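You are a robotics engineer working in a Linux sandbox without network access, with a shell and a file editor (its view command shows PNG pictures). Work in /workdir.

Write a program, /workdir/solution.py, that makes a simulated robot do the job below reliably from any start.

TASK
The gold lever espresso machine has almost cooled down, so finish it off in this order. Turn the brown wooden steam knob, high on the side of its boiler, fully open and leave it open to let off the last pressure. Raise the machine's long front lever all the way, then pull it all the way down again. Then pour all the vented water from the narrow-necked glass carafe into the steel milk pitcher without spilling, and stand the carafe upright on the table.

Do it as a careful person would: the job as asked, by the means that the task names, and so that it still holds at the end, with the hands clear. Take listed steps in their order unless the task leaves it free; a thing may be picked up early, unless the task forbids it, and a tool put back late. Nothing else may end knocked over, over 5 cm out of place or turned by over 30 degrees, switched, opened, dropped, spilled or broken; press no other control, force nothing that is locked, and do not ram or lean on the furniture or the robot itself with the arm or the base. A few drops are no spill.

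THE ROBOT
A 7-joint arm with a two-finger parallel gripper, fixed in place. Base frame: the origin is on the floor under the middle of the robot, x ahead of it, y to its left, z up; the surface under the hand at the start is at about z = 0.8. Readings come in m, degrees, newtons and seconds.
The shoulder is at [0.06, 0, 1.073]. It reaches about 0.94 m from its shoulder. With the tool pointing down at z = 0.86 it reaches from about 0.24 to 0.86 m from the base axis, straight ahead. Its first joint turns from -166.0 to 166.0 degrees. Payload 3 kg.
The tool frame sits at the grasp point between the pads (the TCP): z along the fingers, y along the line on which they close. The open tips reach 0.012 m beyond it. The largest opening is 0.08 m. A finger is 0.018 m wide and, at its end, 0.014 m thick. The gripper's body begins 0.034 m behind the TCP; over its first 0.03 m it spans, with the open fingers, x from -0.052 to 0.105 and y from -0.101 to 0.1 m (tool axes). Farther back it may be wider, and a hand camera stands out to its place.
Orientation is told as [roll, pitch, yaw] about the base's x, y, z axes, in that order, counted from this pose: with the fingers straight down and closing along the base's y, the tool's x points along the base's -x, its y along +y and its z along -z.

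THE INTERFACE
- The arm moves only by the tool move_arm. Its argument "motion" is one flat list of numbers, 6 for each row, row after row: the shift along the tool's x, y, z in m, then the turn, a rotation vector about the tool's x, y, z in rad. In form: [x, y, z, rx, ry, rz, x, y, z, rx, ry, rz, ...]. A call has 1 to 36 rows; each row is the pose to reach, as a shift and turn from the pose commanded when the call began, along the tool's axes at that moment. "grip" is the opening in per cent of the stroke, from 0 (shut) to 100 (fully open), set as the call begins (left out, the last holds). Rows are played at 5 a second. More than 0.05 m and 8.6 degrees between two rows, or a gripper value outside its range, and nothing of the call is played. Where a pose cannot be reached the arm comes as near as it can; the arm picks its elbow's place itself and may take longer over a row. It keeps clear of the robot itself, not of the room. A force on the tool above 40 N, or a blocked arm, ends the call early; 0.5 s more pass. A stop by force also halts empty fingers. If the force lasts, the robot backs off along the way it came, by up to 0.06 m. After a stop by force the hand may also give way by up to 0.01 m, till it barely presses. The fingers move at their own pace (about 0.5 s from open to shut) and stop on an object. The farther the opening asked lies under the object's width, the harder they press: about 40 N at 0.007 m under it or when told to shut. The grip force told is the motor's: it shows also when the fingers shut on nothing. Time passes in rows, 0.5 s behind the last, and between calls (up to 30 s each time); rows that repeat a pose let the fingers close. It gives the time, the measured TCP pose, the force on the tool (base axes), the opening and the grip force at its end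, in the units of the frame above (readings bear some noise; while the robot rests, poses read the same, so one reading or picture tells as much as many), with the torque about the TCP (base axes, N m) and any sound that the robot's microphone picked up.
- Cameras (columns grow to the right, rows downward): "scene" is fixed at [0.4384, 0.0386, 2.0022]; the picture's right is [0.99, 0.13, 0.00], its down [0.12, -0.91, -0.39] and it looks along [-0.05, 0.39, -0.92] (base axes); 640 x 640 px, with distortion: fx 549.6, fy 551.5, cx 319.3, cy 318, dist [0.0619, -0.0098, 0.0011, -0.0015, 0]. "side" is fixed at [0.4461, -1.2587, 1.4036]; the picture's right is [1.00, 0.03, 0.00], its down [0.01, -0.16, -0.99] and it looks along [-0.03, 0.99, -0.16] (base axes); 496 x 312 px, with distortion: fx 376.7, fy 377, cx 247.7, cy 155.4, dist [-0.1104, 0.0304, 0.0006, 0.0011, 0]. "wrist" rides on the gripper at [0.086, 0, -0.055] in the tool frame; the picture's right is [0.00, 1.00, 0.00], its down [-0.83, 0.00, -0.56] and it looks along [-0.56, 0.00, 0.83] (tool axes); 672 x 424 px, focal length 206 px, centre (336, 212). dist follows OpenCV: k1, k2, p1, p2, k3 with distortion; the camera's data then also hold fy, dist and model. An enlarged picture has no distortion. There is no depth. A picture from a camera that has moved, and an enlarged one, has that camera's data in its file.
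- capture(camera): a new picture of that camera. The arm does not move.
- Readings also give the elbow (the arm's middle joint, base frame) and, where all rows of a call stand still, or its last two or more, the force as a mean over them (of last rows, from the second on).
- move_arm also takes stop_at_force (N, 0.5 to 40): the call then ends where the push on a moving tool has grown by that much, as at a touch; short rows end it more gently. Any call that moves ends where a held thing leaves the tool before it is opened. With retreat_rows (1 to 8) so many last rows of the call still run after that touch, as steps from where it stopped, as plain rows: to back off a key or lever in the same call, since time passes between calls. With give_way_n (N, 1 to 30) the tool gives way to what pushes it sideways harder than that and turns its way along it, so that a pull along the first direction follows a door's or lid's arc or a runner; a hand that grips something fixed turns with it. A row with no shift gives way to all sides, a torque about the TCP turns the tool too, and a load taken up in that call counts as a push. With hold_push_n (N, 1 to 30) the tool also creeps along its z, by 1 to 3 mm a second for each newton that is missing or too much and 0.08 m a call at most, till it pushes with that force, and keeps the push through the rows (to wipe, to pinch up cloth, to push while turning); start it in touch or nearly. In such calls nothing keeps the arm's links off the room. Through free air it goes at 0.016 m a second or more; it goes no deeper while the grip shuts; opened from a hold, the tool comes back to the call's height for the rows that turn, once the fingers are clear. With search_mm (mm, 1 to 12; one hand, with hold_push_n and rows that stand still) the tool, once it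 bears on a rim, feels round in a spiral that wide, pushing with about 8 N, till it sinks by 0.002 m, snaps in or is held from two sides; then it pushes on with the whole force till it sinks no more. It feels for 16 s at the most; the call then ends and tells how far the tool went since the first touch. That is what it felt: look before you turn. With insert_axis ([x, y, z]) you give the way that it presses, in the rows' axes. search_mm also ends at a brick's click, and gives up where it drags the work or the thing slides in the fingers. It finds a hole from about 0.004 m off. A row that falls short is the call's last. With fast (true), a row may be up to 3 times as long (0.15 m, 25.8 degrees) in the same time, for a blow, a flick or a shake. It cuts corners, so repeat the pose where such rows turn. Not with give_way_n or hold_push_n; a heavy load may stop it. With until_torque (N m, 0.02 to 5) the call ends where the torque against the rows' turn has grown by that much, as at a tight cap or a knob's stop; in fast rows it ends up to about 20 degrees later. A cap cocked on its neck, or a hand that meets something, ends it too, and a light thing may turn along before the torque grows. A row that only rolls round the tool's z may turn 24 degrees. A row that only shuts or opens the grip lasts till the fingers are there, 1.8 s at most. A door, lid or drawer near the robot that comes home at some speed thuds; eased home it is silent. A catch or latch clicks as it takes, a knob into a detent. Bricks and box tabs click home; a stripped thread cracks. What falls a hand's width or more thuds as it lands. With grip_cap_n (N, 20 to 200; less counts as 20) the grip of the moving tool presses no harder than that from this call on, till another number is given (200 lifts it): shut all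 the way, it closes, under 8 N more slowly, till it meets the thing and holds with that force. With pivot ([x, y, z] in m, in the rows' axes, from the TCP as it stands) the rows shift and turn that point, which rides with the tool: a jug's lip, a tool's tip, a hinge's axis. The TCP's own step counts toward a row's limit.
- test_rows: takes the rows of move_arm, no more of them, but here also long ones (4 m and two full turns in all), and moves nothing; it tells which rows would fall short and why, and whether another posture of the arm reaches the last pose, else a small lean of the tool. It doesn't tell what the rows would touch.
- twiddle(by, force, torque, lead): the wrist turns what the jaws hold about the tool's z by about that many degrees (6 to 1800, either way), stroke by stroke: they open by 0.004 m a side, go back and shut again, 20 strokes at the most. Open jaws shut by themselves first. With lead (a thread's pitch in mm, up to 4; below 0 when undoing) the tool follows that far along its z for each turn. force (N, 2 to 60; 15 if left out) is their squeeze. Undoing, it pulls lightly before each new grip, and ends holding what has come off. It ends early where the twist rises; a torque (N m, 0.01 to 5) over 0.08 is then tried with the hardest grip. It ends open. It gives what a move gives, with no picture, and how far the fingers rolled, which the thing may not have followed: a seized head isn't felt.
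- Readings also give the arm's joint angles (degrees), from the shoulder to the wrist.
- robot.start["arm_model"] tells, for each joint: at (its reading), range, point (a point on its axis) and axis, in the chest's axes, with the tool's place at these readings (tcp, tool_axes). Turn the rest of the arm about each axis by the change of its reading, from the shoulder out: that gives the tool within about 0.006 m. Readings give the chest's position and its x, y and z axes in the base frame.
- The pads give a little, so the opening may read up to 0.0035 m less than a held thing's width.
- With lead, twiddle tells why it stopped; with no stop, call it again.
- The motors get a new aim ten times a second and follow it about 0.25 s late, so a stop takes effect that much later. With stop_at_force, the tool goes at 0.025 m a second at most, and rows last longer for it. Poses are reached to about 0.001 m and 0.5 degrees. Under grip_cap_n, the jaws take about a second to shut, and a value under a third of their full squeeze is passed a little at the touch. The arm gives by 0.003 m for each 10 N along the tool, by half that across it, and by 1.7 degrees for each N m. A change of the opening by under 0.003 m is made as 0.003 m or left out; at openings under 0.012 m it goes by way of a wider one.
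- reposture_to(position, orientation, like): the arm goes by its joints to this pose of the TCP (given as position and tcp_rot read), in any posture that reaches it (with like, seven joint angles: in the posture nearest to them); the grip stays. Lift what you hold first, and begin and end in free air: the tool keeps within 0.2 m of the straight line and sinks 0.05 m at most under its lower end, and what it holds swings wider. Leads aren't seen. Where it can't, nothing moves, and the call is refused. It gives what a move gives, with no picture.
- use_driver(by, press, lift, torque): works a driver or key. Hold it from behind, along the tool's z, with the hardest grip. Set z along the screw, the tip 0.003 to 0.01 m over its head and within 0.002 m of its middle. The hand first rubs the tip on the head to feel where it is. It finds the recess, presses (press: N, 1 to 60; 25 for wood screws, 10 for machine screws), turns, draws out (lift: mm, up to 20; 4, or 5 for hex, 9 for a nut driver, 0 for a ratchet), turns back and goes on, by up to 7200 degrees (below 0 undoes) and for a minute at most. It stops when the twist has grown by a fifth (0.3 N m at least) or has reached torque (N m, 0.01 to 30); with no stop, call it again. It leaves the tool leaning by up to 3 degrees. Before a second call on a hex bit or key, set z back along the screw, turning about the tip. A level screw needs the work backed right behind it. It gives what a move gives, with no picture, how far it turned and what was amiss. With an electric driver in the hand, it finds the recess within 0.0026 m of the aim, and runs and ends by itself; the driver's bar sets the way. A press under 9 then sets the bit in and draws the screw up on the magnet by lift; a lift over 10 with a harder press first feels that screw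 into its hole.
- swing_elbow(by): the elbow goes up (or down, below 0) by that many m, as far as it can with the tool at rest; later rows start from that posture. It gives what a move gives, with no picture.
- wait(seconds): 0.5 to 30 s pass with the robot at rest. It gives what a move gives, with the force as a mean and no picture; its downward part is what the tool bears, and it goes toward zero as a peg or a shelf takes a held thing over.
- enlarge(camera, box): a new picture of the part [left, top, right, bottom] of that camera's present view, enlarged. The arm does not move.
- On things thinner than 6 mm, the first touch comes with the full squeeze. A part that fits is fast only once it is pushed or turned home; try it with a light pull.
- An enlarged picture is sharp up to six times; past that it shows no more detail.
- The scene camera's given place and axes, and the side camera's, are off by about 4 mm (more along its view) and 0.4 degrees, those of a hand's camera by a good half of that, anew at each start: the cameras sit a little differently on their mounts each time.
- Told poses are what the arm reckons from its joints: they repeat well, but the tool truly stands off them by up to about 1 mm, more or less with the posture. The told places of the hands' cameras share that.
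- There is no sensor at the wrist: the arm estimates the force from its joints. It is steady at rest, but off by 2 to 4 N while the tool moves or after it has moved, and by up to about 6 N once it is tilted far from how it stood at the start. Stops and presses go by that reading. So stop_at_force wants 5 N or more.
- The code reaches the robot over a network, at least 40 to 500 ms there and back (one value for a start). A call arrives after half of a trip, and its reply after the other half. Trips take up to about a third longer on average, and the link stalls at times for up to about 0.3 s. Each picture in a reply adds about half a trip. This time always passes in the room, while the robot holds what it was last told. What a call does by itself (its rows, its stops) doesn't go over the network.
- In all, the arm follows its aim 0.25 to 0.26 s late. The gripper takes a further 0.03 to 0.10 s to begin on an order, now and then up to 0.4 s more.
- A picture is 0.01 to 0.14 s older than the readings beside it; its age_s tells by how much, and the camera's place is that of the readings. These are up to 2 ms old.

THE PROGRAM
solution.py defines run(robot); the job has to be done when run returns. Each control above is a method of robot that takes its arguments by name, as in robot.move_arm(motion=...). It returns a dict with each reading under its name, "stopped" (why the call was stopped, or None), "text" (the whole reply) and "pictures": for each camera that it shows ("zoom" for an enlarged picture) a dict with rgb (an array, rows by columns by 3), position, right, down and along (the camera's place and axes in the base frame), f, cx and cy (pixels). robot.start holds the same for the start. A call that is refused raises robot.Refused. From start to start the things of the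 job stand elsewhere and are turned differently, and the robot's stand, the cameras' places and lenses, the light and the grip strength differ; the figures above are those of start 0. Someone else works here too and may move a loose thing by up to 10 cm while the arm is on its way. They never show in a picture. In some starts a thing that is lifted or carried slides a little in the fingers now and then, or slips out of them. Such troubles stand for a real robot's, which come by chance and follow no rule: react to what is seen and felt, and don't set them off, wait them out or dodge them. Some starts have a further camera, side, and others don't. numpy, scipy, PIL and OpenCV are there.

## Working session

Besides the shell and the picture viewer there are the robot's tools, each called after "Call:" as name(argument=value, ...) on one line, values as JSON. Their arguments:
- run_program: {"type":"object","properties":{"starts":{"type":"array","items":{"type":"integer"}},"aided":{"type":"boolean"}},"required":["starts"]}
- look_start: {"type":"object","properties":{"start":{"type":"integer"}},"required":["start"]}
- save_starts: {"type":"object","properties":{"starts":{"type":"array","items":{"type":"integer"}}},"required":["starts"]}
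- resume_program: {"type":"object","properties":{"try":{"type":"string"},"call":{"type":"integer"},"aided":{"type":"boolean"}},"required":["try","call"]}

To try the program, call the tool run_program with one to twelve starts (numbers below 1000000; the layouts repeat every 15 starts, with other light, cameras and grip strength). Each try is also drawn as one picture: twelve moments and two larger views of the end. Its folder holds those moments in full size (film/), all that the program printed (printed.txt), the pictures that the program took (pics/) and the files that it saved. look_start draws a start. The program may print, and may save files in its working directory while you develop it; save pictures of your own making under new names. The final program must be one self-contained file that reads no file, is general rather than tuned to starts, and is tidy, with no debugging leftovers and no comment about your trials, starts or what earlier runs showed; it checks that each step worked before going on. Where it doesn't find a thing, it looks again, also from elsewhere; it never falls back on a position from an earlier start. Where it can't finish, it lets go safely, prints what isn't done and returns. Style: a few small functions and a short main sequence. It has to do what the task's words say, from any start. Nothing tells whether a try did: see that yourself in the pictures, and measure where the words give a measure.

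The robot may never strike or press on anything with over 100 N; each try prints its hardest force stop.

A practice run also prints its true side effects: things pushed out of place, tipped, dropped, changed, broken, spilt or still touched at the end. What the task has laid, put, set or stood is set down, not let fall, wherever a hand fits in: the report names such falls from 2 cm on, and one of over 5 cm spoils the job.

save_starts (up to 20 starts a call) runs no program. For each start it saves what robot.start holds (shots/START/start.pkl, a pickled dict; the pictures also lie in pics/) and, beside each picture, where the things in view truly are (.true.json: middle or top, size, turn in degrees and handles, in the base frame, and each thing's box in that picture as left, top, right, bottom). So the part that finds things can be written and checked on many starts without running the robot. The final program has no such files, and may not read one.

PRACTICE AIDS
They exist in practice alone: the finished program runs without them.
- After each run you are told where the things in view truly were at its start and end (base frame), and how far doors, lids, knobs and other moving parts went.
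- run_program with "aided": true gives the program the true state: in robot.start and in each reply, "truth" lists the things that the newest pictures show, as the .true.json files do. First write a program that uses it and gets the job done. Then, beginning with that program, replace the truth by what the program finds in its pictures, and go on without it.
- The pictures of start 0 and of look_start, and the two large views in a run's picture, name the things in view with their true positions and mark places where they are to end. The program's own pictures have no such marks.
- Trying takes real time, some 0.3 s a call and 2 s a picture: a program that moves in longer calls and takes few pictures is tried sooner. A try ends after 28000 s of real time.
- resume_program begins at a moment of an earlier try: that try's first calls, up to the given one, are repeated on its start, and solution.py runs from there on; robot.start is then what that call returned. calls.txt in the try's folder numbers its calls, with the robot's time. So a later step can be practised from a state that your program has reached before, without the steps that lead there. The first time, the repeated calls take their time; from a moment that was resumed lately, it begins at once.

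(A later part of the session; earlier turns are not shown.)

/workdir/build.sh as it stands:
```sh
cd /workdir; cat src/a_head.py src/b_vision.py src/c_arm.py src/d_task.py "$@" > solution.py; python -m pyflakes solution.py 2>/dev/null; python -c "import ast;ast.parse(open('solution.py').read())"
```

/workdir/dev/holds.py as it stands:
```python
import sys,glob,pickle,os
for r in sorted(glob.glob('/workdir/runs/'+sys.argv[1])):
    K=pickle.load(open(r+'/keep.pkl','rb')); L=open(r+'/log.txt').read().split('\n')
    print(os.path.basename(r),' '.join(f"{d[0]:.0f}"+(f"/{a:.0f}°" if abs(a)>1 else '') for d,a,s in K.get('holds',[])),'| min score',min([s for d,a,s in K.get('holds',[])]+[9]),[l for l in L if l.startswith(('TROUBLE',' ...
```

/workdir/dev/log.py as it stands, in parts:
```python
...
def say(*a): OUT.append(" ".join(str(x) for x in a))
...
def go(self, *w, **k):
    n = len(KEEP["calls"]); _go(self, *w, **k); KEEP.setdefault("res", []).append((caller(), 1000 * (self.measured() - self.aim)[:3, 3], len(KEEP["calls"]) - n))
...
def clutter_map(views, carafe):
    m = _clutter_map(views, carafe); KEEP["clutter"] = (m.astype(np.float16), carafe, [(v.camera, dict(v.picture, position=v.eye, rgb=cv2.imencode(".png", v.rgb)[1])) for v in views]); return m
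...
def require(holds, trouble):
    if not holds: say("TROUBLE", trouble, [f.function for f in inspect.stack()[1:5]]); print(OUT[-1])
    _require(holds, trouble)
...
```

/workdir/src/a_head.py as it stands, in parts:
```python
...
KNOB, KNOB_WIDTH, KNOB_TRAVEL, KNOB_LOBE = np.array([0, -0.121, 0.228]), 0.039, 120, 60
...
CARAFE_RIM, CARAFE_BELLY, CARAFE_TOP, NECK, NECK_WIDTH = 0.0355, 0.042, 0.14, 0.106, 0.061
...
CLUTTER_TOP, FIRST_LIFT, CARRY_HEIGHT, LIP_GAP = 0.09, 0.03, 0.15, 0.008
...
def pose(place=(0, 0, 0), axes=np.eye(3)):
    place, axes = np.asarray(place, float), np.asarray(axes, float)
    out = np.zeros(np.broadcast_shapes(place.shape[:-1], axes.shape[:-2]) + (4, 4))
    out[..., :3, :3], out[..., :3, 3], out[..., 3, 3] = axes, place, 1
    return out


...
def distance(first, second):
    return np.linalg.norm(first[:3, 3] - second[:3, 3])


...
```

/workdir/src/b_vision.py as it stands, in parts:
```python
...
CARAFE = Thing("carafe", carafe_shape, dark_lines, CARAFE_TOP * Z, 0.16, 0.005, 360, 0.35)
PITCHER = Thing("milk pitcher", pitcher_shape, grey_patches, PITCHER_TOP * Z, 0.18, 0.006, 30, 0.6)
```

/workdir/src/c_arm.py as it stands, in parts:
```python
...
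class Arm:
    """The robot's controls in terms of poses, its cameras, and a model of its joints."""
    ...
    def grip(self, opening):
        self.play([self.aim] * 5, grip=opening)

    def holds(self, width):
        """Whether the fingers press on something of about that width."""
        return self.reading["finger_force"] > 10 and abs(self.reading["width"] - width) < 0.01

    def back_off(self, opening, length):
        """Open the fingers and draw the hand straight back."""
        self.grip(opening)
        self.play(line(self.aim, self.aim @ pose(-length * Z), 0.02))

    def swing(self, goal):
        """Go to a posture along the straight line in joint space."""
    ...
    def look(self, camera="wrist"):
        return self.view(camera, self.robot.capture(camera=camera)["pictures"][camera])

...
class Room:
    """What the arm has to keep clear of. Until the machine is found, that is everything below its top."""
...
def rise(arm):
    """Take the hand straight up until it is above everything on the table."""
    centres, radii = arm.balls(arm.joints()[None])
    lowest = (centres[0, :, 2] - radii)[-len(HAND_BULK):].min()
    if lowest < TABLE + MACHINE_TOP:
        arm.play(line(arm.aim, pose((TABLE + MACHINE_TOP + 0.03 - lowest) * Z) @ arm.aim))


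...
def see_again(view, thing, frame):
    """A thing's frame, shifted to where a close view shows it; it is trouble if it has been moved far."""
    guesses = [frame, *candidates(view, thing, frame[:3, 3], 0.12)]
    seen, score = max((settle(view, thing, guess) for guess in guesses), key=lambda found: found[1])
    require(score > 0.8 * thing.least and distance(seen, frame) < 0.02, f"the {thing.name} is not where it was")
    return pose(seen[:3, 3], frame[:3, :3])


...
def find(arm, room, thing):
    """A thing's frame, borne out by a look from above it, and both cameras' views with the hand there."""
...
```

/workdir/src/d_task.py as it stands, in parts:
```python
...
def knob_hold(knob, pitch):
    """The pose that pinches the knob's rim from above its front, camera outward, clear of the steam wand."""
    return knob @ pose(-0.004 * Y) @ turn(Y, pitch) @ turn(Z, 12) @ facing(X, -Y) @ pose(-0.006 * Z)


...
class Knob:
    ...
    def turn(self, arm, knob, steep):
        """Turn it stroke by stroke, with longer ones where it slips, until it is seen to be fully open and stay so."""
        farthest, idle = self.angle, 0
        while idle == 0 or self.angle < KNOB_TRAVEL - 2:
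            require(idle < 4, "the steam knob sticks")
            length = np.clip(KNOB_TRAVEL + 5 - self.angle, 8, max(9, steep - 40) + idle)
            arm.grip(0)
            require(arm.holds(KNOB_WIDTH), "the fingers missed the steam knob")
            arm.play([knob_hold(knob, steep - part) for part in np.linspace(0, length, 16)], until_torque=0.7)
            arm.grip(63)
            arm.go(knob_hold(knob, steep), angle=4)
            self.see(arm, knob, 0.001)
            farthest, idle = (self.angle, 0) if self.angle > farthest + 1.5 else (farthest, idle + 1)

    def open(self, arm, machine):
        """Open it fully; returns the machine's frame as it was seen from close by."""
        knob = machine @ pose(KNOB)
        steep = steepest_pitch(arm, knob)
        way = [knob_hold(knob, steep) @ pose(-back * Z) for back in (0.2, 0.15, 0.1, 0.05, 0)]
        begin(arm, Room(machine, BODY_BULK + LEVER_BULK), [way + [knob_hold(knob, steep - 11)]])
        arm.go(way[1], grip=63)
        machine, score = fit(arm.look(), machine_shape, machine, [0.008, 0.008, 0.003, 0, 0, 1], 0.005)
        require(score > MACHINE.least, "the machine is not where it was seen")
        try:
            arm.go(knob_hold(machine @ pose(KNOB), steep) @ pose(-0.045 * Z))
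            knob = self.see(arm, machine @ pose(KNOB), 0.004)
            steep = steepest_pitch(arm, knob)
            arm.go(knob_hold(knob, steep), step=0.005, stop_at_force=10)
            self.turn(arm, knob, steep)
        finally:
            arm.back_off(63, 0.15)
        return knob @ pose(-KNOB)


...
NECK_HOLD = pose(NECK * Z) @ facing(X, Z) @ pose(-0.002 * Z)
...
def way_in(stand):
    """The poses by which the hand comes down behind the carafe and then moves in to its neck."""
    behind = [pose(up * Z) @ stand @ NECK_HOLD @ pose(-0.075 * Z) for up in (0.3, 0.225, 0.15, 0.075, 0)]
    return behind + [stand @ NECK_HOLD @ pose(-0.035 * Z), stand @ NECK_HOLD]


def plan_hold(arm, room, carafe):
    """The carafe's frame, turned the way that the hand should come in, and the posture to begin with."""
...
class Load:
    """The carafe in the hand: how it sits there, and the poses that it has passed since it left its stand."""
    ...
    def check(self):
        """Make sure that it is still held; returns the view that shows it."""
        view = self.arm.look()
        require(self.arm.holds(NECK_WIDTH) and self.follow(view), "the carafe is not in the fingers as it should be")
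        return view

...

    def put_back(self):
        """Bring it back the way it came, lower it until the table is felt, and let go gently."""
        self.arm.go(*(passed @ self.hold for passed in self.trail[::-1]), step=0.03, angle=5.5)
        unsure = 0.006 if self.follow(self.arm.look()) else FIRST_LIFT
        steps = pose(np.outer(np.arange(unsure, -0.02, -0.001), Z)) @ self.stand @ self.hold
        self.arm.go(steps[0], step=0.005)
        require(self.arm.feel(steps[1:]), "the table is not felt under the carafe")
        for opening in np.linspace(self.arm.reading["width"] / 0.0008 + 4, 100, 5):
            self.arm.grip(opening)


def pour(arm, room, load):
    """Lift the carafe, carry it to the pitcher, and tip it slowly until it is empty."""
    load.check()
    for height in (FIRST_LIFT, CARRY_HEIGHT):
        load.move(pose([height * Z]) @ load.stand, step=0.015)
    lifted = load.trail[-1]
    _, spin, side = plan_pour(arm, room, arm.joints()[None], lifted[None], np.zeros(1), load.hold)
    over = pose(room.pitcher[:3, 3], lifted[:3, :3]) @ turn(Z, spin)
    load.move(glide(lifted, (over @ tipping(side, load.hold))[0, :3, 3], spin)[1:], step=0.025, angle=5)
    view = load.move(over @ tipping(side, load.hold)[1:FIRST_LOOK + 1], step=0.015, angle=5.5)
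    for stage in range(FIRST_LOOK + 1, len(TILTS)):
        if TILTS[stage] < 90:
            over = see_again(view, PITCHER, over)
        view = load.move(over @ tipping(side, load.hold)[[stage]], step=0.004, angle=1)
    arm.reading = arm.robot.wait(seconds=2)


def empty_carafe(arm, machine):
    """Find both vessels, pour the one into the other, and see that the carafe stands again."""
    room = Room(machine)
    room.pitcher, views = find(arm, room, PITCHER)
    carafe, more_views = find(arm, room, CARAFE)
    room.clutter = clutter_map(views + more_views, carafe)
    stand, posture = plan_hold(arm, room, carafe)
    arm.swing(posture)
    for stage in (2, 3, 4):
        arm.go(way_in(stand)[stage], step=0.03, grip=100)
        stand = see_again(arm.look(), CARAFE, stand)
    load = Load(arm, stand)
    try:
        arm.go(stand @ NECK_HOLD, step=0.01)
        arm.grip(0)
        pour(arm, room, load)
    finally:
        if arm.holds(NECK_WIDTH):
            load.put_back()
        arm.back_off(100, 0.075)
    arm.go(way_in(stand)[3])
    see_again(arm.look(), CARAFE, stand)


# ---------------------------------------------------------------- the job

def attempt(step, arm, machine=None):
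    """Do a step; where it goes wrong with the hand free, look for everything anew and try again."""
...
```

```bash
cd /workdir; python - <<'EOF'
p='src/d_task.py'; s=open(p).read()
def rep(a,b):
    global s
    assert s.count(a)==1,a
    s=s.replace(a,b)
rep("np.clip(KNOB_TRAVEL + 5 - self.angle, 8, max(9, steep - 40) + idle)","np.clip(KNOB_TRAVEL + 5 - self.angle + 2 * idle, 8, max(9, steep - 38) + idle)")
rep("knob_hold(knob, steep - 11)","knob_hold(knob, steep - 13)")
rep('''    def put_back(self):
''','''    def lift(self):
        """Take it by its neck and lift it; tells whether it stayed where it was taken."""
        self.arm.go(self.stand @ NECK_HOLD, step=0.01)
        self.arm.grip(0)
        self.check()
        for height in (FIRST_LIFT, CARRY_HEIGHT):
            self.move(pose([height * Z]) @ self.stand, step=0.015)
        return distance(self.hold, NECK_HOLD) < 0.01

    def put_back(self):
''')
rep('''def pour(arm, room, load):
    """Lift the carafe, carry it to the pitcher, and tip it slowly until it is empty."""
    load.check()
    for height in (FIRST_LIFT, CARRY_HEIGHT):
        load.move(pose([height * Z]) @ load.stand, step=0.015)
''','''def approach(arm, stand):
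    """Come down behind the carafe, looking at it on the way; returns its frame as seen from close by."""
    for stage in (2, 3, 4):
        arm.go(way_in(stand)[stage], step=0.03, grip=100)
        stand = see_again(arm.look(), CARAFE, stand)
    return stand


def pour(arm, room, load):
    """Carry the lifted carafe to the pitcher, and tip it slowly until it is empty."""
''')
old=s[s.index('    for stage in (2, 3, 4):\n        arm.go(way_in(stand)[stage], step=0.03, grip=100)\n        stand = see_again(arm.look(), CARAFE, stand)\n    load = Load'):s.index('    arm.go(way_in(stand)[3])')]
rep(old,'''    for regrips_left in (2, 1, 0):
        stand = approach(arm, stand)
        load = Load(arm, stand)
        try:
            if load.lift() or not regrips_left:
                pour(arm, room, load)
                break
        finally:
            if arm.holds(NECK_WIDTH):
                load.put_back()
            arm.back_off(100, 0.075)
''')
open(p,'w').write(s)
EOF
awk 'length>120' src/*; cat dev/fake.py | head -50; cat > dev/slip.py <<'EOF'

_move = Load.move
SLIPS = [0]
def move(self, poses, **pace):
    if len(self.trail) == 1 and SLIPS[0] < SLIP_COUNT:
        SLIPS[0] += 1
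        self.arm.grip(81); self.arm.grip(0); say("injected slip", self.arm.reading["width"])
    return _move(self, poses, **pace)
Load.move = move
_play = Arm.play
def play(self, poses, **o):
    if "turn" in [f.function for f in inspect.stack()[1:4]]: o["grip_cap_n"] = 20
    elif "lever" in inspect.stack()[2].function: o["grip_cap_n"] = 200
    return _play(self, poses, **o)
Arm.play = play
_run0 = _run
def _run(robot):
    global SLIP_COUNT
    SLIP_COUNT = 1 if robot.start["truth"] and int(robot.start["pictures"]["scene"]["f"] * 10) % 2 else 3
    _run0(robot)
EOF
sh build.sh dev/log.py dev/slip.py
```

```text
# ---- fault injection: moved carafe, moved pitcher, lost grip
STATE = {"try": 0}
_find = find
def find(arm, room, thing):
    f, v = _find(arm, room, thing)
    if thing is PITCHER: STATE["try"] += 1; say("TRY", STATE["try"])
    if thing is CARAFE and STATE["try"] == 1: f = pose((0.04, 0.05, 0)) @ f
    if thing is PITCHER and STATE["try"] == 2: f = pose((-0.06, -0.05, 0)) @ f
    return f, v
_move = Load.move
def move(self, poses, **pace):
    if STATE["try"] == 3 and not self.trail:
        self.arm.go(pose(0.004 * Z) @ self.stand @ self.hold); self.arm.grip(100)
    return _move(self, poses, **pace)
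Load.move = move
def _run(robot):
    arm = Arm(robot)
    attempt(empty_carafe, arm)
    rise(arm)
```

Call:
run_program(starts=[125,45,59,55,48], aided=true)

```text
start 125: the program ran to its end; ended at 536 s after 350 calls; force stops 0; side effects: carafe was dropped, not set down; picture: runs/034_start125/film.png
truly, at the start (base frame, m): steam knob middle [0.707, 0.636, 1.028], turned to 0.0 degrees (shut 0.0, open 120.0); brew lever middle [0.408, 0.507, 1.048], turned to -0.0 degrees (shut 0.0, open 62.0); glass carafe middle [0.464, 0.106, 0.871], turned 104.0 degrees; milk pitcher middle [0.719, 0.535, 0.847], turned -164.0 degrees; wooden table top [0.883, 0.105, 0.8], turned -45.0 degrees
truly, at the end (base frame, m): steam knob middle [0.707, 0.636, 1.028], turned to 120.0 degrees (shut 0.0, open 120.0); brew lever middle [0.408, 0.507, 1.048], turned to -0.0 degrees (shut 0.0, open 62.0); glass carafe middle [0.461, 0.109, 0.871], turned 107.0 degrees; milk pitcher middle [0.719, 0.535, 0.847], turned -164.0 degrees; wooden table top [0.883, 0.105, 0.8], turned -45.0 degrees; basket box lid middle [0.682, 0.132, 0.864], turned to -0.0 degrees (shut 0.0, open 150.0); basket box middle [0.682, 0.136, 0.832], turned 177.0 degrees; espresso cup middle [0.46, 0.262, 0.828], turned -135.0 degrees
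truly, parts that move: steam knob turns from 0 (shut) to 120 (open) degrees: 0 at the start, 0 to 120 on the way, 120 at the end; brew lever turns from 0 (shut) to 62 (open) degrees: -0 at the start, -0 to 62 on the way, -0 at the end; piston rod slides from 0 (shut) to 36 (open) mm: -0 at the start, -0 to 33.5 on the way, -0 at the end; gauge needle turns from 0 (shut) to 270 (open) degrees: 7.5 at the start, 0.3 to 7.5 on the way, 0.3 at the end; steam wand turns from 0 (shut) to 55 (open) degrees: -0 at the start, -0 to -0 on the way, -0 at the end; boiler switch turns from 0 (shut) to 50 (open) degrees: -0 at the start, -0 to -0 on the way, -0 at the end; dial turns from 0 (shut) to 355 (open) degrees: 0 at the start, 0 to 0 on the way, 0 at the end; basket box lid turns from 0 (shut) to 150 (open) degrees: -0 at the start, -0 to -0 on the way, -0 at the end
TROUBLE the carafe is not in the fingers as it should be ['check', 'move', 'move', 'lift']

start 45: the program ran to its end; ended at 773 s after 492 calls; force stops 0; side effects: none; picture: runs/034_start45/film.png
truly, at the start (base frame, m): steam knob middle [0.636, 0.707, 1.028], turned to 0.0 degrees (shut 0.0, open 120.0); brew lever middle [0.337, 0.578, 1.048], turned to -0.0 degrees (shut 0.0, open 62.0); glass carafe middle [0.342, 0.166, 0.871], turned -41.0 degrees; milk pitcher middle [0.593, 0.491, 0.847], turned -101.0 degrees; wooden table top [0.812, 0.176, 0.8], turned -45.0 degrees
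truly, at the end (base frame, m): steam knob middle [0.637, 0.707, 1.028], turned to 120.0 degrees (shut 0.0, open 120.0); brew lever middle [0.338, 0.577, 1.048], turned to 0.0 degrees (shut 0.0, open 62.0); glass carafe middle [0.329, 0.169, 0.871], turned -32.0 degrees; milk pitcher middle [0.593, 0.491, 0.847], turned -101.0 degrees; wooden table top [0.812, 0.176, 0.8], turned -45.0 degrees; basket box lid middle [0.622, 0.213, 0.864], turned to -0.0 degrees (shut 0.0, open 150.0); espresso cup middle [0.4, 0.344, 0.828], turned -135.0 degrees; basket box middle [0.622, 0.218, 0.832], turned 177.0 degrees
truly, parts that move: steam knob turns from 0 (shut) to 120 (open) degrees: 0 at the start, 0 to 120 on the way, 120 at the end; brew lever turns from 0 (shut) to 62 (open) degrees: -0 at the start, -0 to 62 on the way, 0 at the end; piston rod slides from 0 (shut) to 36 (open) mm: -0 at the start, -0 to 33.5 on the way, 0 at the end; gauge needle turns from 0 (shut) to 270 (open) degrees: 7.8 at the start, 0.3 to 7.8 on the way, 0.3 at the end; steam wand turns from 0 (shut) to 55 (open) degrees: -0 at the start, -0 to -0 on the way, -0 at the end; boiler switch turns from 0 (shut) to 50 (open) degrees: -0 at the start, -0 to -0 on the way, -0 at the end; dial turns from 0 (shut) to 355 (open) degrees: 0 at the start, 0 to 0 on the way, 0 at the end; basket box lid turns from 0 (shut) to 150 (open) degrees: -0 at the start, -0 to -0 on the way, -0 at the end
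TROUBLE the arm finds no clear way to pour into the pitcher ['plan_pour', 'plan_pour', 'pour', 'empty_carafe']

start 59: the program ran to its end; ended at 480 s after 445 calls; force stops 0; side effects: carafe tipped; spilled 93 ml or g; carafe was dropped, not set down; something was spilt; picture: runs/034_start59/film.png
truly, at the start (base frame, m): steam knob middle [0.672, 0.672, 1.028], turned to 0.0 degrees (shut 0.0, open 120.0); brew lever middle [0.373, 0.542, 1.048], turned to -0.0 degrees (shut 0.0, open 62.0); glass carafe middle [0.491, 0.193, 0.871], turned 91.0 degrees; milk pitcher middle [0.652, 0.537, 0.847], turned 150.0 degrees; wooden table top [0.848, 0.141, 0.8], turned -45.0 degrees
truly, at the end (base frame, m): steam knob middle [0.672, 0.672, 1.028], turned to 120.0 degrees (shut 0.0, open 120.0); brew lever middle [0.373, 0.542, 1.048], turned to -0.0 degrees (shut 0.0, open 62.0); glass carafe middle [0.568, 0.085, 0.84], turned 30.0 degrees; milk pitcher middle [0.652, 0.537, 0.847], turned 150.0 degrees; wooden table top [0.848, 0.141, 0.8], turned -45.0 degrees
truly, parts that move: steam knob turns from 0 (shut) to 120 (open) degrees: 0 at the start, 0 to 120 on the way, 120 at the end; brew lever turns from 0 (shut) to 62 (open) degrees: -0 at the start, -0 to 62 on the way, -0 at the end; piston rod slides from 0 (shut) to 36 (open) mm: -0 at the start, -0 to 33.5 on the way, -0 at the end; steam wand turns from 0 (shut) to 55 (open) degrees: -0 at the start, -0 to -0 on the way, -0 at the end; gauge needle turns from 0 (shut) to 270 (open) degrees: 7.5 at the start, 7.5 to 7.5 on the way, 7.5 at the end; boiler switch turns from 0 (shut) to 50 (open) degrees: -0 at the start, -0 to -0 on the way, -0 at the end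; dial turns from 0 (shut) to 355 (open) degrees: 0 at the start, 0 to 0 on the way, 0 at the end; basket box lid turns from 0 (shut) to 150 (open) degrees: -0 at the start, -0 to -0 on the way, -0 at the end
TROUBLE the carafe is not in the fingers as it should be ['check', 'move', 'move', 'lift']
Gave up: the carafe is nowhere to be seen. Not done: pouring and setting down the carafe.

start 55: the program ran to its end; ended at 512 s after 279 calls; force stops 0; side effects: carafe was dropped, not set down; picture: runs/034_start55/film.png
truly, at the start (base frame, m): steam knob middle [0.707, -0.636, 1.028], turned to 0.0 degrees (shut 0.0, open 120.0); brew lever middle [0.578, -0.337, 1.048], turned to -0.0 degrees (shut 0.0, open 62.0); glass carafe middle [0.056, -0.424, 0.871], turned 124.0 degrees; milk pitcher middle [0.469, -0.725, 0.847], turned -113.0 degrees; wooden table top [0.176, -0.812, 0.8], turned -135.0 degrees
truly, at the end (base frame, m): steam knob middle [0.707, -0.636, 1.028], turned to 120.0 degrees (shut 0.0, open 120.0); brew lever middle [0.578, -0.337, 1.048], turned to -0.0 degrees (shut 0.0, open 62.0); glass carafe middle [0.055, -0.421, 0.871], turned 124.0 degrees; milk pitcher middle [0.469, -0.725, 0.847], turned -113.0 degrees; wooden table top [0.176, -0.812, 0.8], turned -135.0 degrees
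truly, parts that move: steam knob turns from 0 (shut) to 120 (open) degrees: 0 at the start, 0 to 120 on the way, 120 at the end; brew lever turns from 0 (shut) to 62 (open) degrees: -0 at the start, -0 to 62 on the way, -0 at the end; piston rod slides from 0 (shut) to 36 (open) mm: -0 at the start, -0 to 33.5 on the way, -0 at the end; gauge needle turns from 0 (shut) to 270 (open) degrees: 7.5 at the start, 0.3 to 7.5 on the way, 0.3 at the end; steam wand turns from 0 (shut) to 55 (open) degrees: -0 at the start, -0 to -0 on the way, -0 at the end; boiler switch turns from 0 (shut) to 50 (open) degrees: -0 at the start, -0 to -0 on the way, -0 at the end; dial turns from 0 (shut) to 355 (open) degrees: 0 at the start, 0 to 0 on the way, 0 at the end; left table drawer slides from 0 (shut) to 280 (open) mm: 0 at the start, 0 to 0 on the way, 0 at the end
TROUBLE the carafe is not in the fingers as it should be ['check', 'move', 'move', 'lift']

start 48: the program ran to its end; ended at 570 s after 347 calls; force stops 0; side effects: none; picture: runs/034_start48/film.png
truly, at the start (base frame, m): steam knob middle [0.672, 0.672, 1.028], turned to 0.0 degrees (shut 0.0, open 120.0); brew lever middle [0.373, 0.542, 1.048], turned to -0.0 degrees (shut 0.0, open 62.0); glass carafe middle [0.373, 0.1, 0.871], turned 10.0 degrees; milk pitcher middle [0.688, 0.356, 0.847], turned 106.0 degrees; wooden table top [0.848, 0.141, 0.8], turned -45.0 degrees
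truly, at the end (base frame, m): steam knob middle [0.672, 0.672, 1.028], turned to 120.0 degrees (shut 0.0, open 120.0); brew lever middle [0.373, 0.542, 1.048], turned to -0.0 degrees (shut 0.0, open 62.0); glass carafe middle [0.368, 0.099, 0.871], turned 6.0 degrees; milk pitcher middle [0.688, 0.356, 0.847], turned 106.0 degrees; wooden table top [0.848, 0.141, 0.8], turned -45.0 degrees; basket box lid middle [0.595, 0.116, 0.864], turned to -0.0 degrees (shut 0.0, open 150.0); espresso cup middle [0.373, 0.245, 0.828], turned -135.0 degrees; basket box middle [0.595, 0.12, 0.832], turned 177.0 degrees
truly, parts that move: steam knob turns from 0 (shut) to 120 (open) degrees: 0 at the start, 0 to 120 on the way, 120 at the end; brew lever turns from 0 (shut) to 62 (open) degrees: -0 at the start, -0 to 62 on the way, -0 at the end; piston rod slides from 0 (shut) to 36 (open) mm: -0 at the start, -0 to 33.5 on the way, -0 at the end; gauge needle turns from 0 (shut) to 270 (open) degrees: 7.5 at the start, 7.5 to 7.5 on the way, 7.5 at the end; steam wand turns from 0 (shut) to 55 (open) degrees: -0 at the start, -0 to -0 on the way, -0 at the end; boiler switch turns from 0 (shut) to 50 (open) degrees: -0 at the start, -0 to -0 on the way, -0 at the end; dial turns from 0 (shut) to 355 (open) degrees: 0 at the start, 0 to 0 on the way, 0 at the end; basket box lid turns from 0 (shut) to 150 (open) degrees: -0 at the start, -0 to -0 on the way, -0 at the end
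```

```bash
cd /workdir; python dev/holds.py '034_*' | cut -c1-250; for s in 59 125 55 45; do echo == $s; grep -E "^hold|^feel|carafe z|TROUBLE|plan|injected" runs/034_start$s/log.txt | tail -n +5 | grep -v "tilt [5-9][0-9]\|tilt 1[0-9][0-9]" | cut -c1-150 | head -28; done;  for r in runs/034_*; do grep ^knob $r/log.txt | awk '{printf "%.0f ",$2}'; echo; done
```

```text
034_start125 1 1 1 0 1 1 -1 0 -1 -0 -0 -0 -0 -1 -0 -0 1 | min score 0.43 ["TROUBLE the carafe is not in the fingers as it should be ['check', 'move', 'move', 'lift']"]
034_start45 1 2 -26 -26 1 1 -30 -31 1 1 -19 -20 0 1 0 0 -1 -1 -1 -1 0 -0 -1 -0 -2 -1 -1 | min score 0.5 ["TROUBLE the arm finds no clear way to pour into the pitcher ['plan_pour', 'plan_pour', 'pour', 'empty_carafe']"]
034_start48 2 0 -27 -28 2 1 2 1 1 1 1 1 1 0 0 0 0 0 -0 | min score 0.52 []
034_start55 1 -0 0 -0 0 0 -0 -0 -1/-7° -2/-12° -1/-12° -1/-12° -2/-12° -2/-12° -2/-12° -2/-12° -1/-12° | min score 0.39 ["TROUBLE the carafe is not in the fingers as it should be ['check', 'move', 'move', 'lift']"]
034_start59 2 1 | min score 0.57 ["TROUBLE the carafe is not in the fingers as it should be ['check', 'move', 'move', 'lift']"]
== 59
plan (np.int64(0), np.int64(-30), 75)
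hold True 0.57 0.57 slide [ 1.8  0.3 -3.7] swing 0 tilt 0 w 0.0615 f 41.1 centre [-33.7   0.3  -1.7] true [-35.4  -0.   -1.3] 0
hold True 0.60 0.60 slide [ 0.8  0.  -3.5] swing -0 tilt 0 w 0.0615 f 41.0 centre [-34.7   0.   -1.5] true [-35.8   0.2  -1.2] 0
injected slip 0.0714
TROUBLE the carafe is not in the fingers as it should be ['check', 'move', 'move', 'lift']
== 125
plan (np.int64(0), np.int64(-30), 75)
hold True 0.57 0.59 slide [ 0.8  1.  -2.1] swing -0 tilt 0 w 0.0619 f 22.9 centre [-34.7   1.   -0.1] true [-34.9  -0.6   0.9] 0
hold True 0.55 0.56 slide [ 1.4  1.4 -1.9] swing -0 tilt 0 w 0.0619 f 23.4 centre [-34.1   1.4   0.1] true [-34.6  -0.3   1.3] 0
injected slip 0.0715
TROUBLE the carafe is not in the fingers as it should be ['check', 'move', 'move', 'lift']
plan (np.int64(0), np.int64(-75), 75)
hold True 0.48 0.48 slide [ 0.8  0.1 -1.6] swing -0 tilt 0 w 0.0601 f 22.9 centre [-34.7   0.1   0.4] true [-35.4   0.1   1.2] 0
hold True 0.51 0.51 slide [ 0.4  0.1 -1.4] swing -0 tilt 0 w 0.0601 f 23.1 centre [-35.1   0.1   0.6] true [-35.8   0.1   1. ] 0
hold True 0.51 0.52 slide [ 1.   0.2 -1.7] swing -0 tilt 0 w 0.0601 f 23.2 centre [-34.5   0.2   0.3] true [-35.5   0.4   1.1] 0
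plan (np.int64(0), np.int64(-75), 75)
hold True 0.54 0.54 slide [ 1.   0.3 -2.2] swing -0 tilt 0 w 0.0601 f 22.7 centre [-34.5   0.3  -0.2] true [-35.9  -1.3   0.6] 1
hold True 0.48 0.48 slide [ 0.7  0.2 -1.5] swing -0 tilt 0 w 0.0601 f 23.1 centre [-34.8   0.2   0.5] true [-35.7   0.1   1.2] 0
feel True [-1.3 -1.3 -2.6 -2.6 -2.3  2.6]
   lever -0.0 carafe z [0.8, 0.941]
== 55
plan (np.int64(0), np.int64(-30), 62)
hold True 0.48 0.49 slide [ 0.6  1.3 -0.3] swing -0 tilt 0 w 0.0614 f 21.3 centre [-34.9   1.3   1.7] true [-35.1  -0.3   2.5] 0
hold True 0.50 0.50 slide [-0.1  1.3 -0.6] swing -0 tilt 0 w 0.0614 f 21.1 centre [-35.6   1.3   1.4] true [-35.7  -0.5   2.3] 0
injected slip 0.0715
TROUBLE the carafe is not in the fingers as it should be ['check', 'move', 'move', 'lift']
plan (np.int64(0), np.int64(-30), 62)
hold True 0.51 0.51 slide [ 0.2 -0.2 -0.4] swing -0 tilt 0 w 0.0617 f 21.2 centre [-35.3  -0.2   1.6] true [-35.   -0.8   2.2] 0
hold True 0.51 0.52 slide [-0.  -0.3 -0.5] swing -0 tilt 0 w 0.0617 f 21.6 centre [-35.5  -0.3   1.5] true [-36.1  -0.6   2.6] 0
hold True 0.52 0.53 slide [ 0.  -0.1 -0.4] swing -0 tilt 0 w 0.0617 f 20.5 centre [-35.5  -0.1   1.6] true [-36.   -0.2   2.5] 0
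plan (np.int64(0), np.int64(-30), 62)
hold True 0.52 0.52 slide [0.1 0.  0.1] swing 0 tilt 0 w 0.0617 f 20.8 centre [-35.4   0.    2.1] true [-35.9   0.2   2.2] 0
hold True 0.38 0.39 slide [-0.8  0.3 -1.3] swing -12 tilt 0 w 0.0612 f 19.9 centre [-35.5   0.3   8.1] true [-35.8  -1.2   8.8] 1
feel True [-3.3 -3.5 -4.2 -4.  -2.3  1.   4.2]
   lever -0.0 carafe z [0.8, 0.943]
== 45
plan (np.int64(0), np.int64(60), 75)
hold True 0.53 0.53 slide [ 1.1 -1.3 -2.7] swing -0 tilt 0 w 0.0612 f 31.0 centre [-34.4  -1.3  -0.7] true [-35.   -0.3  -1.4] 0
hold True 0.59 0.59 slide [ 1.9 -1.4 -2.6] swing -0 tilt 0 w 0.0612 f 30.9 centre [-33.6  -1.4  -0.6] true [-34.3  -0.4  -0.6] 0
injected slip 0.071
hold True 0.57 0.60 slide [-26.1  -1.3   3.7] swing -0 tilt 0 w 0.071 f 30.3 centre [-61.6  -1.3   5.7] true [-62.7   0.4   1.2] 3
hold True 0.57 0.57 slide [-25.8  -1.2   3.6] swing -0 tilt 0 w 0.071 f 30.2 centre [-61.3  -1.2   5.6] true [-62.6  -0.1   0.8] 3
feel True [-3.5 -2.9 -1.6  2.6]
   lever 0.0 carafe z [0.799, 0.944]
hold True 0.55 0.56 slide [ 0.5 -1.8 -1.7] swing -0 tilt 0 w 0.0612 f 31.1 centre [-35.   -1.8   0.3] true [-35.1  -0.7  -0.2] 1
hold True 0.58 0.58 slide [ 1.2 -2.1 -2.1] swing -0 tilt 0 w 0.0612 f 31.5 centre [-34.3  -2.1  -0.1] true [-34.7  -0.3  -0.3] 1
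injected slip 0.071
hold True 0.57 0.59 slide [-29.8  -1.1   2.1] swing -0 tilt 0 w 0.0706 f 29.1 centre [-65.3  -1.1   4.1] true [-64.3   0.1   0.8] 2
hold True 0.55 0.55 slide [-30.5  -0.9   1.9] swing -0 tilt 0 w 0.0706 f 28.8 centre [-66.   -0.9   3.9] true [-64.9   0.1   0.8] 2
feel True [-5.1 -5.4 -5.3 -5.1 -4.7 -4.6 -2.2  1.9]
   lever 0.0 carafe z [0.799, 0.943]
hold True 0.53 0.54 slide [ 0.5 -1.3 -2.5] swing -0 tilt 0 w 0.0608 f 31.3 centre [-35.   -1.3  -0.5] true [-35.1  -0.7  -0.6] 0
hold True 0.59 0.60 slide [ 1.4 -1.5 -2.6] swing -0 tilt 0 w 0.0608 f 31.6 centre [-34.1  -1.5  -0.6] true [-35.1  -0.7  -0.7] 0
injected slip 0.0659
hold True 0.54 0.55 slide [-19.3  -1.1   2.3] swing -0 tilt 0 w 0.0655 f 31.2 centre [-54.8  -1.1   4.3] true [-54.5   1.3   1.6] 2
TROUBLE the arm finds no clear way to pour into the pitcher ['plan_pour', 'plan_pour', 'pour', 'empty_carafe']
hold True 0.49 0.50 slide [-19.9  -1.2   2.5] swing -0 tilt 0 w 0.0655 f 31.0 centre [-55.4  -1.2   4.5] true [-54.4   1.8   1.3] 2
feel True [-4.2 -4.1 -4.8 -5.  -4.7 -1.8  2.3]
   lever 0.0 carafe z [0.799, 0.944]
plan (np.int64(2), np.int64(-60), 75)
hold True 0.67 0.68 slide [ 0.2  1.3 -1.4] swing 0 tilt 0 w 0.0601 f 30.8 centre [-35.3   1.3   0.6] true [-35.5  -0.7   1. ] 0
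hold True 0.66 0.66 slide [ 0.5  1.6 -1.6] swing -0 tilt 0 w 0.0601 f 30.4 centre [-35.    1.6   0.4] true [-35.7  -0.2   0.8] 0
hold True 0.62 0.62 slide [ 0.3  1.3 -1.5] swing -0 tilt 0 w 0.0601 f 30.9 centre [-35.2   1.3   0.5] true [-34.9  -0.8   0.5] 0
plan (np.int64(0), np.int64(-60), 75)
-0 6 6 8 20 24 24 28 41 42 44 57 59 60 61 73 78 78 81 93 95 96 98 110 113 114 114 118 120 120 
-0 5 6 7 7 13 22 24 25 25 29 40 42 42 43 44 55 60 60 61 66 78 78 79 80 81 94 96 96 97 98 99 111 113 114 114 115 116 120 120 
-0 5 6 7 16 24 24 25 30 41 42 42 45 58 60 60 62 75 77 78 79 84 96 96 98 109 113 113 114 116 120 120 
0 6 19 24 38 42 56 60 74 78 91 96 109 114 120 120 
0 6 10 22 24 31 42 43 56 61 67 78 89 95 97 109 114 120 120 
```

```bash
cd /workdir; python - <<'EOF'
p='src/d_task.py'; s=open(p).read()
def rep(a,b):
    global s
    assert s.count(a)==1,a
    s=s.replace(a,b)
rep("require(idle < 4,","require(idle < 5,")
rep('''    def lift(self):
        """Take it by its neck and lift it; tells whether it stayed where it was taken."""
''','''    def lift(self, slack):
        """Take it by its neck and lift it, unless it slides by more than slack; tells whether it is up."""
''')
rep('''            self.move(pose([height * Z]) @ self.stand, step=0.015)
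        return distance(self.hold, NECK_HOLD) < 0.01
''','''            self.move(pose([height * Z]) @ self.stand, step=0.015)
            if distance(self.hold, NECK_HOLD) > slack:
                return False
        return True
''')
old=s[s.index('def approach('):s.index('def pour(')]
rep(old,'')
old=s[s.index('def empty_carafe('):s.index('# ---------------------------------------------------------------- the job')]
rep(old,'''def handle_carafe(arm, room, stand, slack):
    """Take the carafe, pour if it sits firmly in the fingers, and see it stand again; tells whether it poured."""
    for stage in (2, 3, 4):
        arm.go(way_in(stand)[stage], step=0.03, grip=100)
        stand = see_again(arm.look(), CARAFE, stand)
    load = Load(arm, stand)
    try:
        firm = load.lift(slack)
        if firm:
            pour(arm, room, load)
    finally:
        if arm.holds(NECK_WIDTH):
            load.put_back()
        arm.back_off(100, 0.075)
    arm.go(way_in(stand)[3])
    see_again(arm.look(), CARAFE, stand)
    return firm


def empty_carafe(arm, machine):
    """Find both vessels and pour the one into the other, with a new grip where the carafe slides."""
    room = Room(machine)
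    room.pitcher, views = find(arm, room, PITCHER)
    carafe, more_views = find(arm, room, CARAFE)
    room.clutter = clutter_map(views + more_views, carafe)
    stand, posture = plan_hold(arm, room, carafe)
    arm.swing(posture)
    poured = any(handle_carafe(arm, room, stand, slack) for slack in (0.01, 0.01, 0.023))
    require(poured, "the carafe keeps sliding in the fingers")


''')
open(p,'w').write(s)
p='src/c_arm.py'; s=open(p).read()
rep('abs(self.reading["width"] - width) < 0.01','abs(self.reading["width"] - width) < 0.014')
open(p,'w').write(s)
import pickle,numpy as np
for st in (125,45,59,55,48):
    K=pickle.load(open(f'runs/034_start{st}/keep.pkl','rb'))
    print(st,np.percentile([c[4] for c in K['calls'] if 'turn' in c[1] and c[4]>5],[10,50,90]))
EOF
awk 'length>120' src/*; cat > dev/slip.py <<'EOF'

_move = Load.move
SLIPS = [0]
def move(self, poses, **pace):
    if len(self.trail) == 1 and SLIPS[0] < 2:
        SLIPS[0] += 1
        self.arm.grip((81, 79.5)[SLIPS[0] - 1]); self.arm.grip(0); say("injected slip", self.arm.reading["width"])
    return _move(self, poses, **pace)
Load.move = move
def _run(robot):
    arm = Arm(robot)
    attempt(empty_carafe, arm)
    rise(arm)
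EOF
sh build.sh dev/log.py dev/slip.py
```

```text
125 [17.41 18.1  18.7 ]
45 [17.37 18.2  18.7 ]
59 [17.5  20.15 20.9 ]
55 [20.4 20.9 21.4]
48 [17.8 19.2 19.8]
```

Call:
run_program(starts=[125,59,55], aided=true)

```text
start 125: the program ran to its end; ended at 221 s after 167 calls; force stops 0; side effects: none; picture: runs/035_start125/film.png
truly, at the start (base frame, m): steam knob middle [0.707, 0.636, 1.028], turned to 0.0 degrees (shut 0.0, open 120.0); brew lever middle [0.408, 0.507, 1.048], turned to -0.0 degrees (shut 0.0, open 62.0); glass carafe middle [0.464, 0.106, 0.871], turned 104.0 degrees; milk pitcher middle [0.719, 0.535, 0.847], turned -164.0 degrees; wooden table top [0.883, 0.105, 0.8], turned -45.0 degrees
truly, at the end (base frame, m): steam knob middle [0.707, 0.636, 1.028], turned to 0.0 degrees (shut 0.0, open 120.0); brew lever middle [0.408, 0.507, 1.048], turned to -0.0 degrees (shut 0.0, open 62.0); glass carafe middle [0.467, 0.104, 0.871], turned 103.0 degrees; milk pitcher middle [0.719, 0.535, 0.847], turned -164.0 degrees; wooden table top [0.883, 0.105, 0.8], turned -45.0 degrees; basket box lid middle [0.682, 0.132, 0.864], turned to -0.0 degrees (shut 0.0, open 150.0); basket box middle [0.682, 0.136, 0.832], turned 177.0 degrees; espresso cup middle [0.46, 0.262, 0.828], turned -135.0 degrees
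truly, parts that move: steam knob turns from 0 (shut) to 120 (open) degrees: 0 at the start, 0 to 0 on the way, 0 at the end; brew lever turns from 0 (shut) to 62 (open) degrees: -0 at the start, -0 to -0 on the way, -0 at the end; piston rod slides from 0 (shut) to 36 (open) mm: -0 at the start, -0 to -0 on the way, -0 at the end; gauge needle turns from 0 (shut) to 270 (open) degrees: 7.5 at the start, 7.5 to 7.5 on the way, 7.5 at the end; steam wand turns from 0 (shut) to 55 (open) degrees: -0 at the start, -0 to -0 on the way, -0 at the end; basket box lid turns from 0 (shut) to 150 (open) degrees: -0 at the start, -0 to -0 on the way, -0 at the end; boiler switch turns from 0 (shut) to 50 (open) degrees: -0 at the start, -0 to -0 on the way, -0 at the end

start 59: the program ran to its end; ended at 228 s after 177 calls; force stops 0; side effects: none; picture: runs/035_start59/film.png
truly, at the start (base frame, m): steam knob middle [0.672, 0.672, 1.028], turned to 0.0 degrees (shut 0.0, open 120.0); brew lever middle [0.373, 0.542, 1.048], turned to -0.0 degrees (shut 0.0, open 62.0); glass carafe middle [0.491, 0.193, 0.871], turned 91.0 degrees; milk pitcher middle [0.652, 0.537, 0.847], turned 150.0 degrees; wooden table top [0.848, 0.141, 0.8], turned -45.0 degrees
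truly, at the end (base frame, m): steam knob middle [0.672, 0.672, 1.028], turned to 0.0 degrees (shut 0.0, open 120.0); brew lever middle [0.373, 0.542, 1.048], turned to -0.0 degrees (shut 0.0, open 62.0); glass carafe middle [0.486, 0.184, 0.871], turned 107.0 degrees; milk pitcher middle [0.652, 0.537, 0.847], turned 151.0 degrees; wooden table top [0.848, 0.141, 0.8], turned -45.0 degrees; basket box lid middle [0.657, 0.249, 0.864], turned to -0.0 degrees (shut 0.0, open 150.0); basket box middle [0.658, 0.253, 0.832], turned 177.0 degrees
truly, parts that move: steam knob turns from 0 (shut) to 120 (open) degrees: 0 at the start, 0 to 0 on the way, 0 at the end; brew lever turns from 0 (shut) to 62 (open) degrees: -0 at the start, -0 to -0 on the way, -0 at the end; piston rod slides from 0 (shut) to 36 (open) mm: -0 at the start, -0 to -0 on the way, -0 at the end; steam wand turns from 0 (shut) to 55 (open) degrees: -0 at the start, -0 to -0 on the way, -0 at the end; gauge needle turns from 0 (shut) to 270 (open) degrees: 7.5 at the start, 1 to 7.5 on the way, 1 at the end; basket box lid turns from 0 (shut) to 150 (open) degrees: -0 at the start, -0 to -0 on the way, -0 at the end
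TROUBLE the carafe is not in the fingers as it should be ['check', 'move', 'move', 'lift']

start 55: the program ran to its end; ended at 257 s after 148 calls; force stops 0; side effects: none; picture: runs/035_start55/film.png
truly, at the start (base frame, m): steam knob middle [0.707, -0.636, 1.028], turned to 0.0 degrees (shut 0.0, open 120.0); brew lever middle [0.578, -0.337, 1.048], turned to -0.0 degrees (shut 0.0, open 62.0); glass carafe middle [0.056, -0.424, 0.871], turned 124.0 degrees; milk pitcher middle [0.469, -0.725, 0.847], turned -113.0 degrees; wooden table top [0.176, -0.812, 0.8], turned -135.0 degrees
truly, at the end (base frame, m): steam knob middle [0.707, -0.636, 1.028], turned to 0.0 degrees (shut 0.0, open 120.0); brew lever middle [0.578, -0.337, 1.048], turned to -0.0 degrees (shut 0.0, open 62.0); glass carafe middle [0.057, -0.41, 0.871], turned 106.0 degrees; milk pitcher middle [0.469, -0.725, 0.847], turned -112.0 degrees; wooden table top [0.176, -0.812, 0.8], turned -135.0 degrees; basket box lid middle [0.225, -0.633, 0.864], turned to -0.0 degrees (shut 0.0, open 150.0)
truly, parts that move: steam knob turns from 0 (shut) to 120 (open) degrees: 0 at the start, 0 to 0 on the way, 0 at the end; brew lever turns from 0 (shut) to 62 (open) degrees: -0 at the start, -0 to -0 on the way, -0 at the end; piston rod slides from 0 (shut) to 36 (open) mm: -0 at the start, -0 to -0 on the way, -0 at the end; gauge needle turns from 0 (shut) to 270 (open) degrees: 7.5 at the start, 7.5 to 7.5 on the way, 7.5 at the end; steam wand turns from 0 (shut) to 55 (open) degrees: -0 at the start, -0 to -0 on the way, -0 at the end; basket box lid turns from 0 (shut) to 150 (open) degrees: -0 at the start, -0 to -0 on the way, -0 at the end;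 left table drawer slides from 0 (shut) to 280 (open) mm: 0 at the start, 0 to 0 on the way, 0 at the end
```

```bash
cd /workdir; for s in 59 125 55; do echo == $s; grep -E "^hold|^feel|carafe z|TROUBLE|plan|injected" runs/035_start$s/log.txt | grep -v "tilt [5-9][0-9]\|tilt 1[0-9][0-9]" | grep -A4 injected | cut -c1-150 | head -28; done
```

```text
== 59
injected slip 0.0693
hold False 0.31 0.30 slide [ 1.4 -0.1 -4.3] swing 0 tilt 0 w 0.0693 f 40.8 centre [-34.1  -0.1  -2.3] true [-63.6  -0.2  -2.1] 2
TROUBLE the carafe is not in the fingers as it should be ['check', 'move', 'move', 'lift']
hold True 0.49 0.50 slide [-26.9   0.5  -1.2] swing 0 tilt 0 w 0.0693 f 40.6 centre [-62.4   0.5   0.8] true [-63.6  -0.7  -1.6] 2
feel True [-1.2  1.6  1.7  5.6  8.6]
--
injected slip 0.0714
hold True 0.66 0.68 slide [-26.5  -0.6   1.2] swing -0 tilt 0 w 0.0714 f 38.1 centre [-62.   -0.6   3.2] true [-63.    0.1   0.8] 2
hold True 0.61 0.63 slide [-27.   -0.4   1.6] swing -0 tilt 0 w 0.0714 f 38.4 centre [-62.5  -0.4   3.6] true [-62.1  -0.4   0.3] 2
feel True [1.2 1.4 1.5 1.9 3.5 7.7]
   lever -0.0 carafe z [0.799, 0.944]
== 125
injected slip 0.0715
hold True 0.59 0.60 slide [-28.5   0.3   3.4] swing 0 tilt 0 w 0.0715 f 18.6 centre [-64.    0.3   5.4] true [-64.4  -0.3   2.9] 2
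hold True 0.53 0.54 slide [-29.6   0.3   3.7] swing 0 tilt 0 w 0.0715 f 18.5 centre [-65.1   0.3   5.7] true [-64.   -0.7   3.6] 2
feel True [-3.2 -1.5 -2.5 -1.9 -2.5 -2.5  1.5  5. ]
   lever -0.0 carafe z [0.799, 0.944]
--
injected slip 0.0715
hold True 0.51 0.52 slide [-29.4   1.1  -0. ] swing 0 tilt 0 w 0.0715 f 21.9 centre [-64.9   1.1   2. ] true [-65.    0.7   2.5] 0
hold True 0.51 0.51 slide [-29.    1.1  -0.4] swing -0 tilt 0 w 0.0715 f 22.2 centre [-64.5   1.1   1.6] true [-64.2  -0.1   1.6] 0
feel True [-1.2 -0.8 -3.  -3.1 -2.1 -1.2  3.9]
   lever -0.0 carafe z [0.8, 0.941]
== 55
injected slip 0.0715
hold True 0.45 0.47 slide [-26.1   0.9   3.7] swing -0 tilt 0 w 0.0715 f 20.4 centre [-61.6   0.9   5.7] true [-62.    2.1   4.9] 2
hold True 0.48 0.51 slide [-27.1   0.5   4.4] swing -0 tilt 0 w 0.0715 f 21.5 centre [-62.6   0.5   6.4] true [-62.9   2.2   5.6] 2
feel True [-3.5 -3.5 -2.8 -2.9 -2.9  3.2]
   lever -0.0 carafe z [0.799, 0.944]
--
injected slip 0.0694
hold True 0.45 0.45 slide [-26.4   0.8   0.1] swing -0 tilt 0 w 0.0694 f 20.8 centre [-61.9   0.8   2.1] true [-61.8   1.9   0.9] 1
hold True 0.42 0.43 slide [-26.6   0.9   0.1] swing -0 tilt 0 w 0.0694 f 20.8 centre [-62.1   0.9   2.1] true [-61.2   1.7   1.4] 1
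feel True [-3.2 -3.9 -3.4 -3.6 -3.3 -3.   3.3]
   lever -0.0 carafe z [0.8, 0.943]
```

```bash
cd /workdir; sh build.sh; cp solution.py old/clean_v2.py; awk 'length>120' solution.py; sed -n '/^class Load/,$p' solution.py
```

```text
class Load:
    """The carafe in the hand: how it sits there, and the poses that it has passed since it left its stand."""

    def __init__(self, arm, stand):
        self.arm, self.hold, self.stand, self.trail = arm, NECK_HOLD, stand, []

    def follow(self, view):
        """See how it has slid, or clearly swung, in the fingers; tells whether the view shows it there."""
        def shape(eye):
            return within(self.hold, carafe_shape(carried(self.hold, eye)))

        tool = self.arm.measured()
        slid, swung = (fit(view, shape, tool, [0.005, 0.0005, 0.002, 0, swing, 0], 0.003) for swing in (0, 7))
        seen, score = swung if swung[1] > slid[1] + 0.06 else slid
        if score > CARAFE.least:
            self.hold = self.hold @ np.linalg.inv(seen) @ tool
        return score > CARAFE.least

    def check(self):
        """Make sure that it is still held; returns the view that shows it."""
        view = self.arm.look()
        require(self.arm.holds(NECK_WIDTH) and self.follow(view), "the carafe is not in the fingers as it should be")
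        return view

    def move(self, poses, **pace):
        self.arm.go(*(poses @ self.hold), **pace)
        self.trail += list(poses)
        return self.check()

    def lift(self, slack):
        """Take it by its neck and lift it, unless it slides by more than slack; tells whether it is up."""
        self.arm.go(self.stand @ NECK_HOLD, step=0.01)
        self.arm.grip(0)
        self.check()
        for height in (FIRST_LIFT, CARRY_HEIGHT):
            self.move(pose([height * Z]) @ self.stand, step=0.015)
            if distance(self.hold, NECK_HOLD) > slack:
                return False
        return True

    def put_back(self):
        """Bring it back the way it came, lower it until the table is felt, and let go gently."""
        self.arm.go(*(passed @ self.hold for passed in self.trail[::-1]), step=0.03, angle=5.5)
        unsure = 0.006 if self.follow(self.arm.look()) else FIRST_LIFT
        steps = pose(np.outer(np.arange(unsure, -0.02, -0.001), Z)) @ self.stand @ self.hold
        self.arm.go(steps[0], step=0.005)
        require(self.arm.feel(steps[1:]), "the table is not felt under the carafe")
        for opening in np.linspace(self.arm.reading["width"] / 0.0008 + 4, 100, 5):
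            self.arm.grip(opening)


def pour(arm, room, load):
    """Carry the lifted carafe to the pitcher, and tip it slowly until it is empty."""
    lifted = load.trail[-1]
    _, spin, side = plan_pour(arm, room, arm.joints()[None], lifted[None], np.zeros(1), load.hold)
    over = pose(room.pitcher[:3, 3], lifted[:3, :3]) @ turn(Z, spin)
    load.move(glide(lifted, (over @ tipping(side, load.hold))[0, :3, 3], spin)[1:], step=0.025, angle=5)
    view = load.move(over @ tipping(side, load.hold)[1:FIRST_LOOK + 1], step=0.015, angle=5.5)
    for stage in range(FIRST_LOOK + 1, len(TILTS)):
        if TILTS[stage] < 90:
            over = see_again(view, PITCHER, over)
        view = load.move(over @ tipping(side, load.hold)[[stage]], step=0.004, angle=1)
    arm.reading = arm.robot.wait(seconds=2)


def handle_carafe(arm, room, stand, slack):
    """Take the carafe, pour if it sits firmly in the fingers, and see it stand again; tells whether it poured."""
    for stage in (2, 3, 4):
        arm.go(way_in(stand)[stage], step=0.03, grip=100)
        stand = see_again(arm.look(), CARAFE, stand)
    load = Load(arm, stand)
    try:
        firm = load.lift(slack)
        if firm:
            pour(arm, room, load)
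    finally:
        if arm.holds(NECK_WIDTH):
            load.put_back()
        arm.back_off(100, 0.075)
    arm.go(way_in(stand)[3])
    see_again(arm.look(), CARAFE, stand)
    return firm


def empty_carafe(arm, machine):
    """Find both vessels and pour the one into the other, with a new grip where the carafe slides."""
    room = Room(machine)
    room.pitcher, views = find(arm, room, PITCHER)
    carafe, more_views = find(arm, room, CARAFE)
    room.clutter = clutter_map(views + more_views, carafe)
    stand, posture = plan_hold(arm, room, carafe)
    arm.swing(posture)
    poured = any(handle_carafe(arm, room, stand, slack) for slack in (0.01, 0.01, 0.023))
    require(poured, "the carafe keeps sliding in the fingers")


# ---------------------------------------------------------------- the job

def attempt(step, arm, machine=None):
    """Do a step; where it goes wrong with the hand free, look for everything anew and try again."""
    for tried in range(TRIES):
        try:
            if tried or machine is None:
                arm.calibrate()
                machine, _ = find(arm, Room(machine), MACHINE)
            return step(arm, machine)
        except (Trouble, arm.robot.Refused):
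            if tried == TRIES - 1 or arm.holds(NECK_WIDTH):
                raise


def run(robot):
    arm = Arm(robot)
    undone = ["opening the steam knob", "raising and lowering the lever", "pouring and setting down the carafe"]
    try:
        machine = attempt(Knob().open, arm)
        undone.pop(0)
        machine = attempt(reach_lever, arm, machine)
        work_lever(arm, machine)
        undone.pop(0)
        attempt(empty_carafe, arm, machine)
    except (Trouble, robot.Refused) as trouble:
        print(f"Gave up: {trouble}. Not done: {'; '.join(undone)}.")
    if not arm.holds(NECK_WIDTH):
        rise(arm)
```

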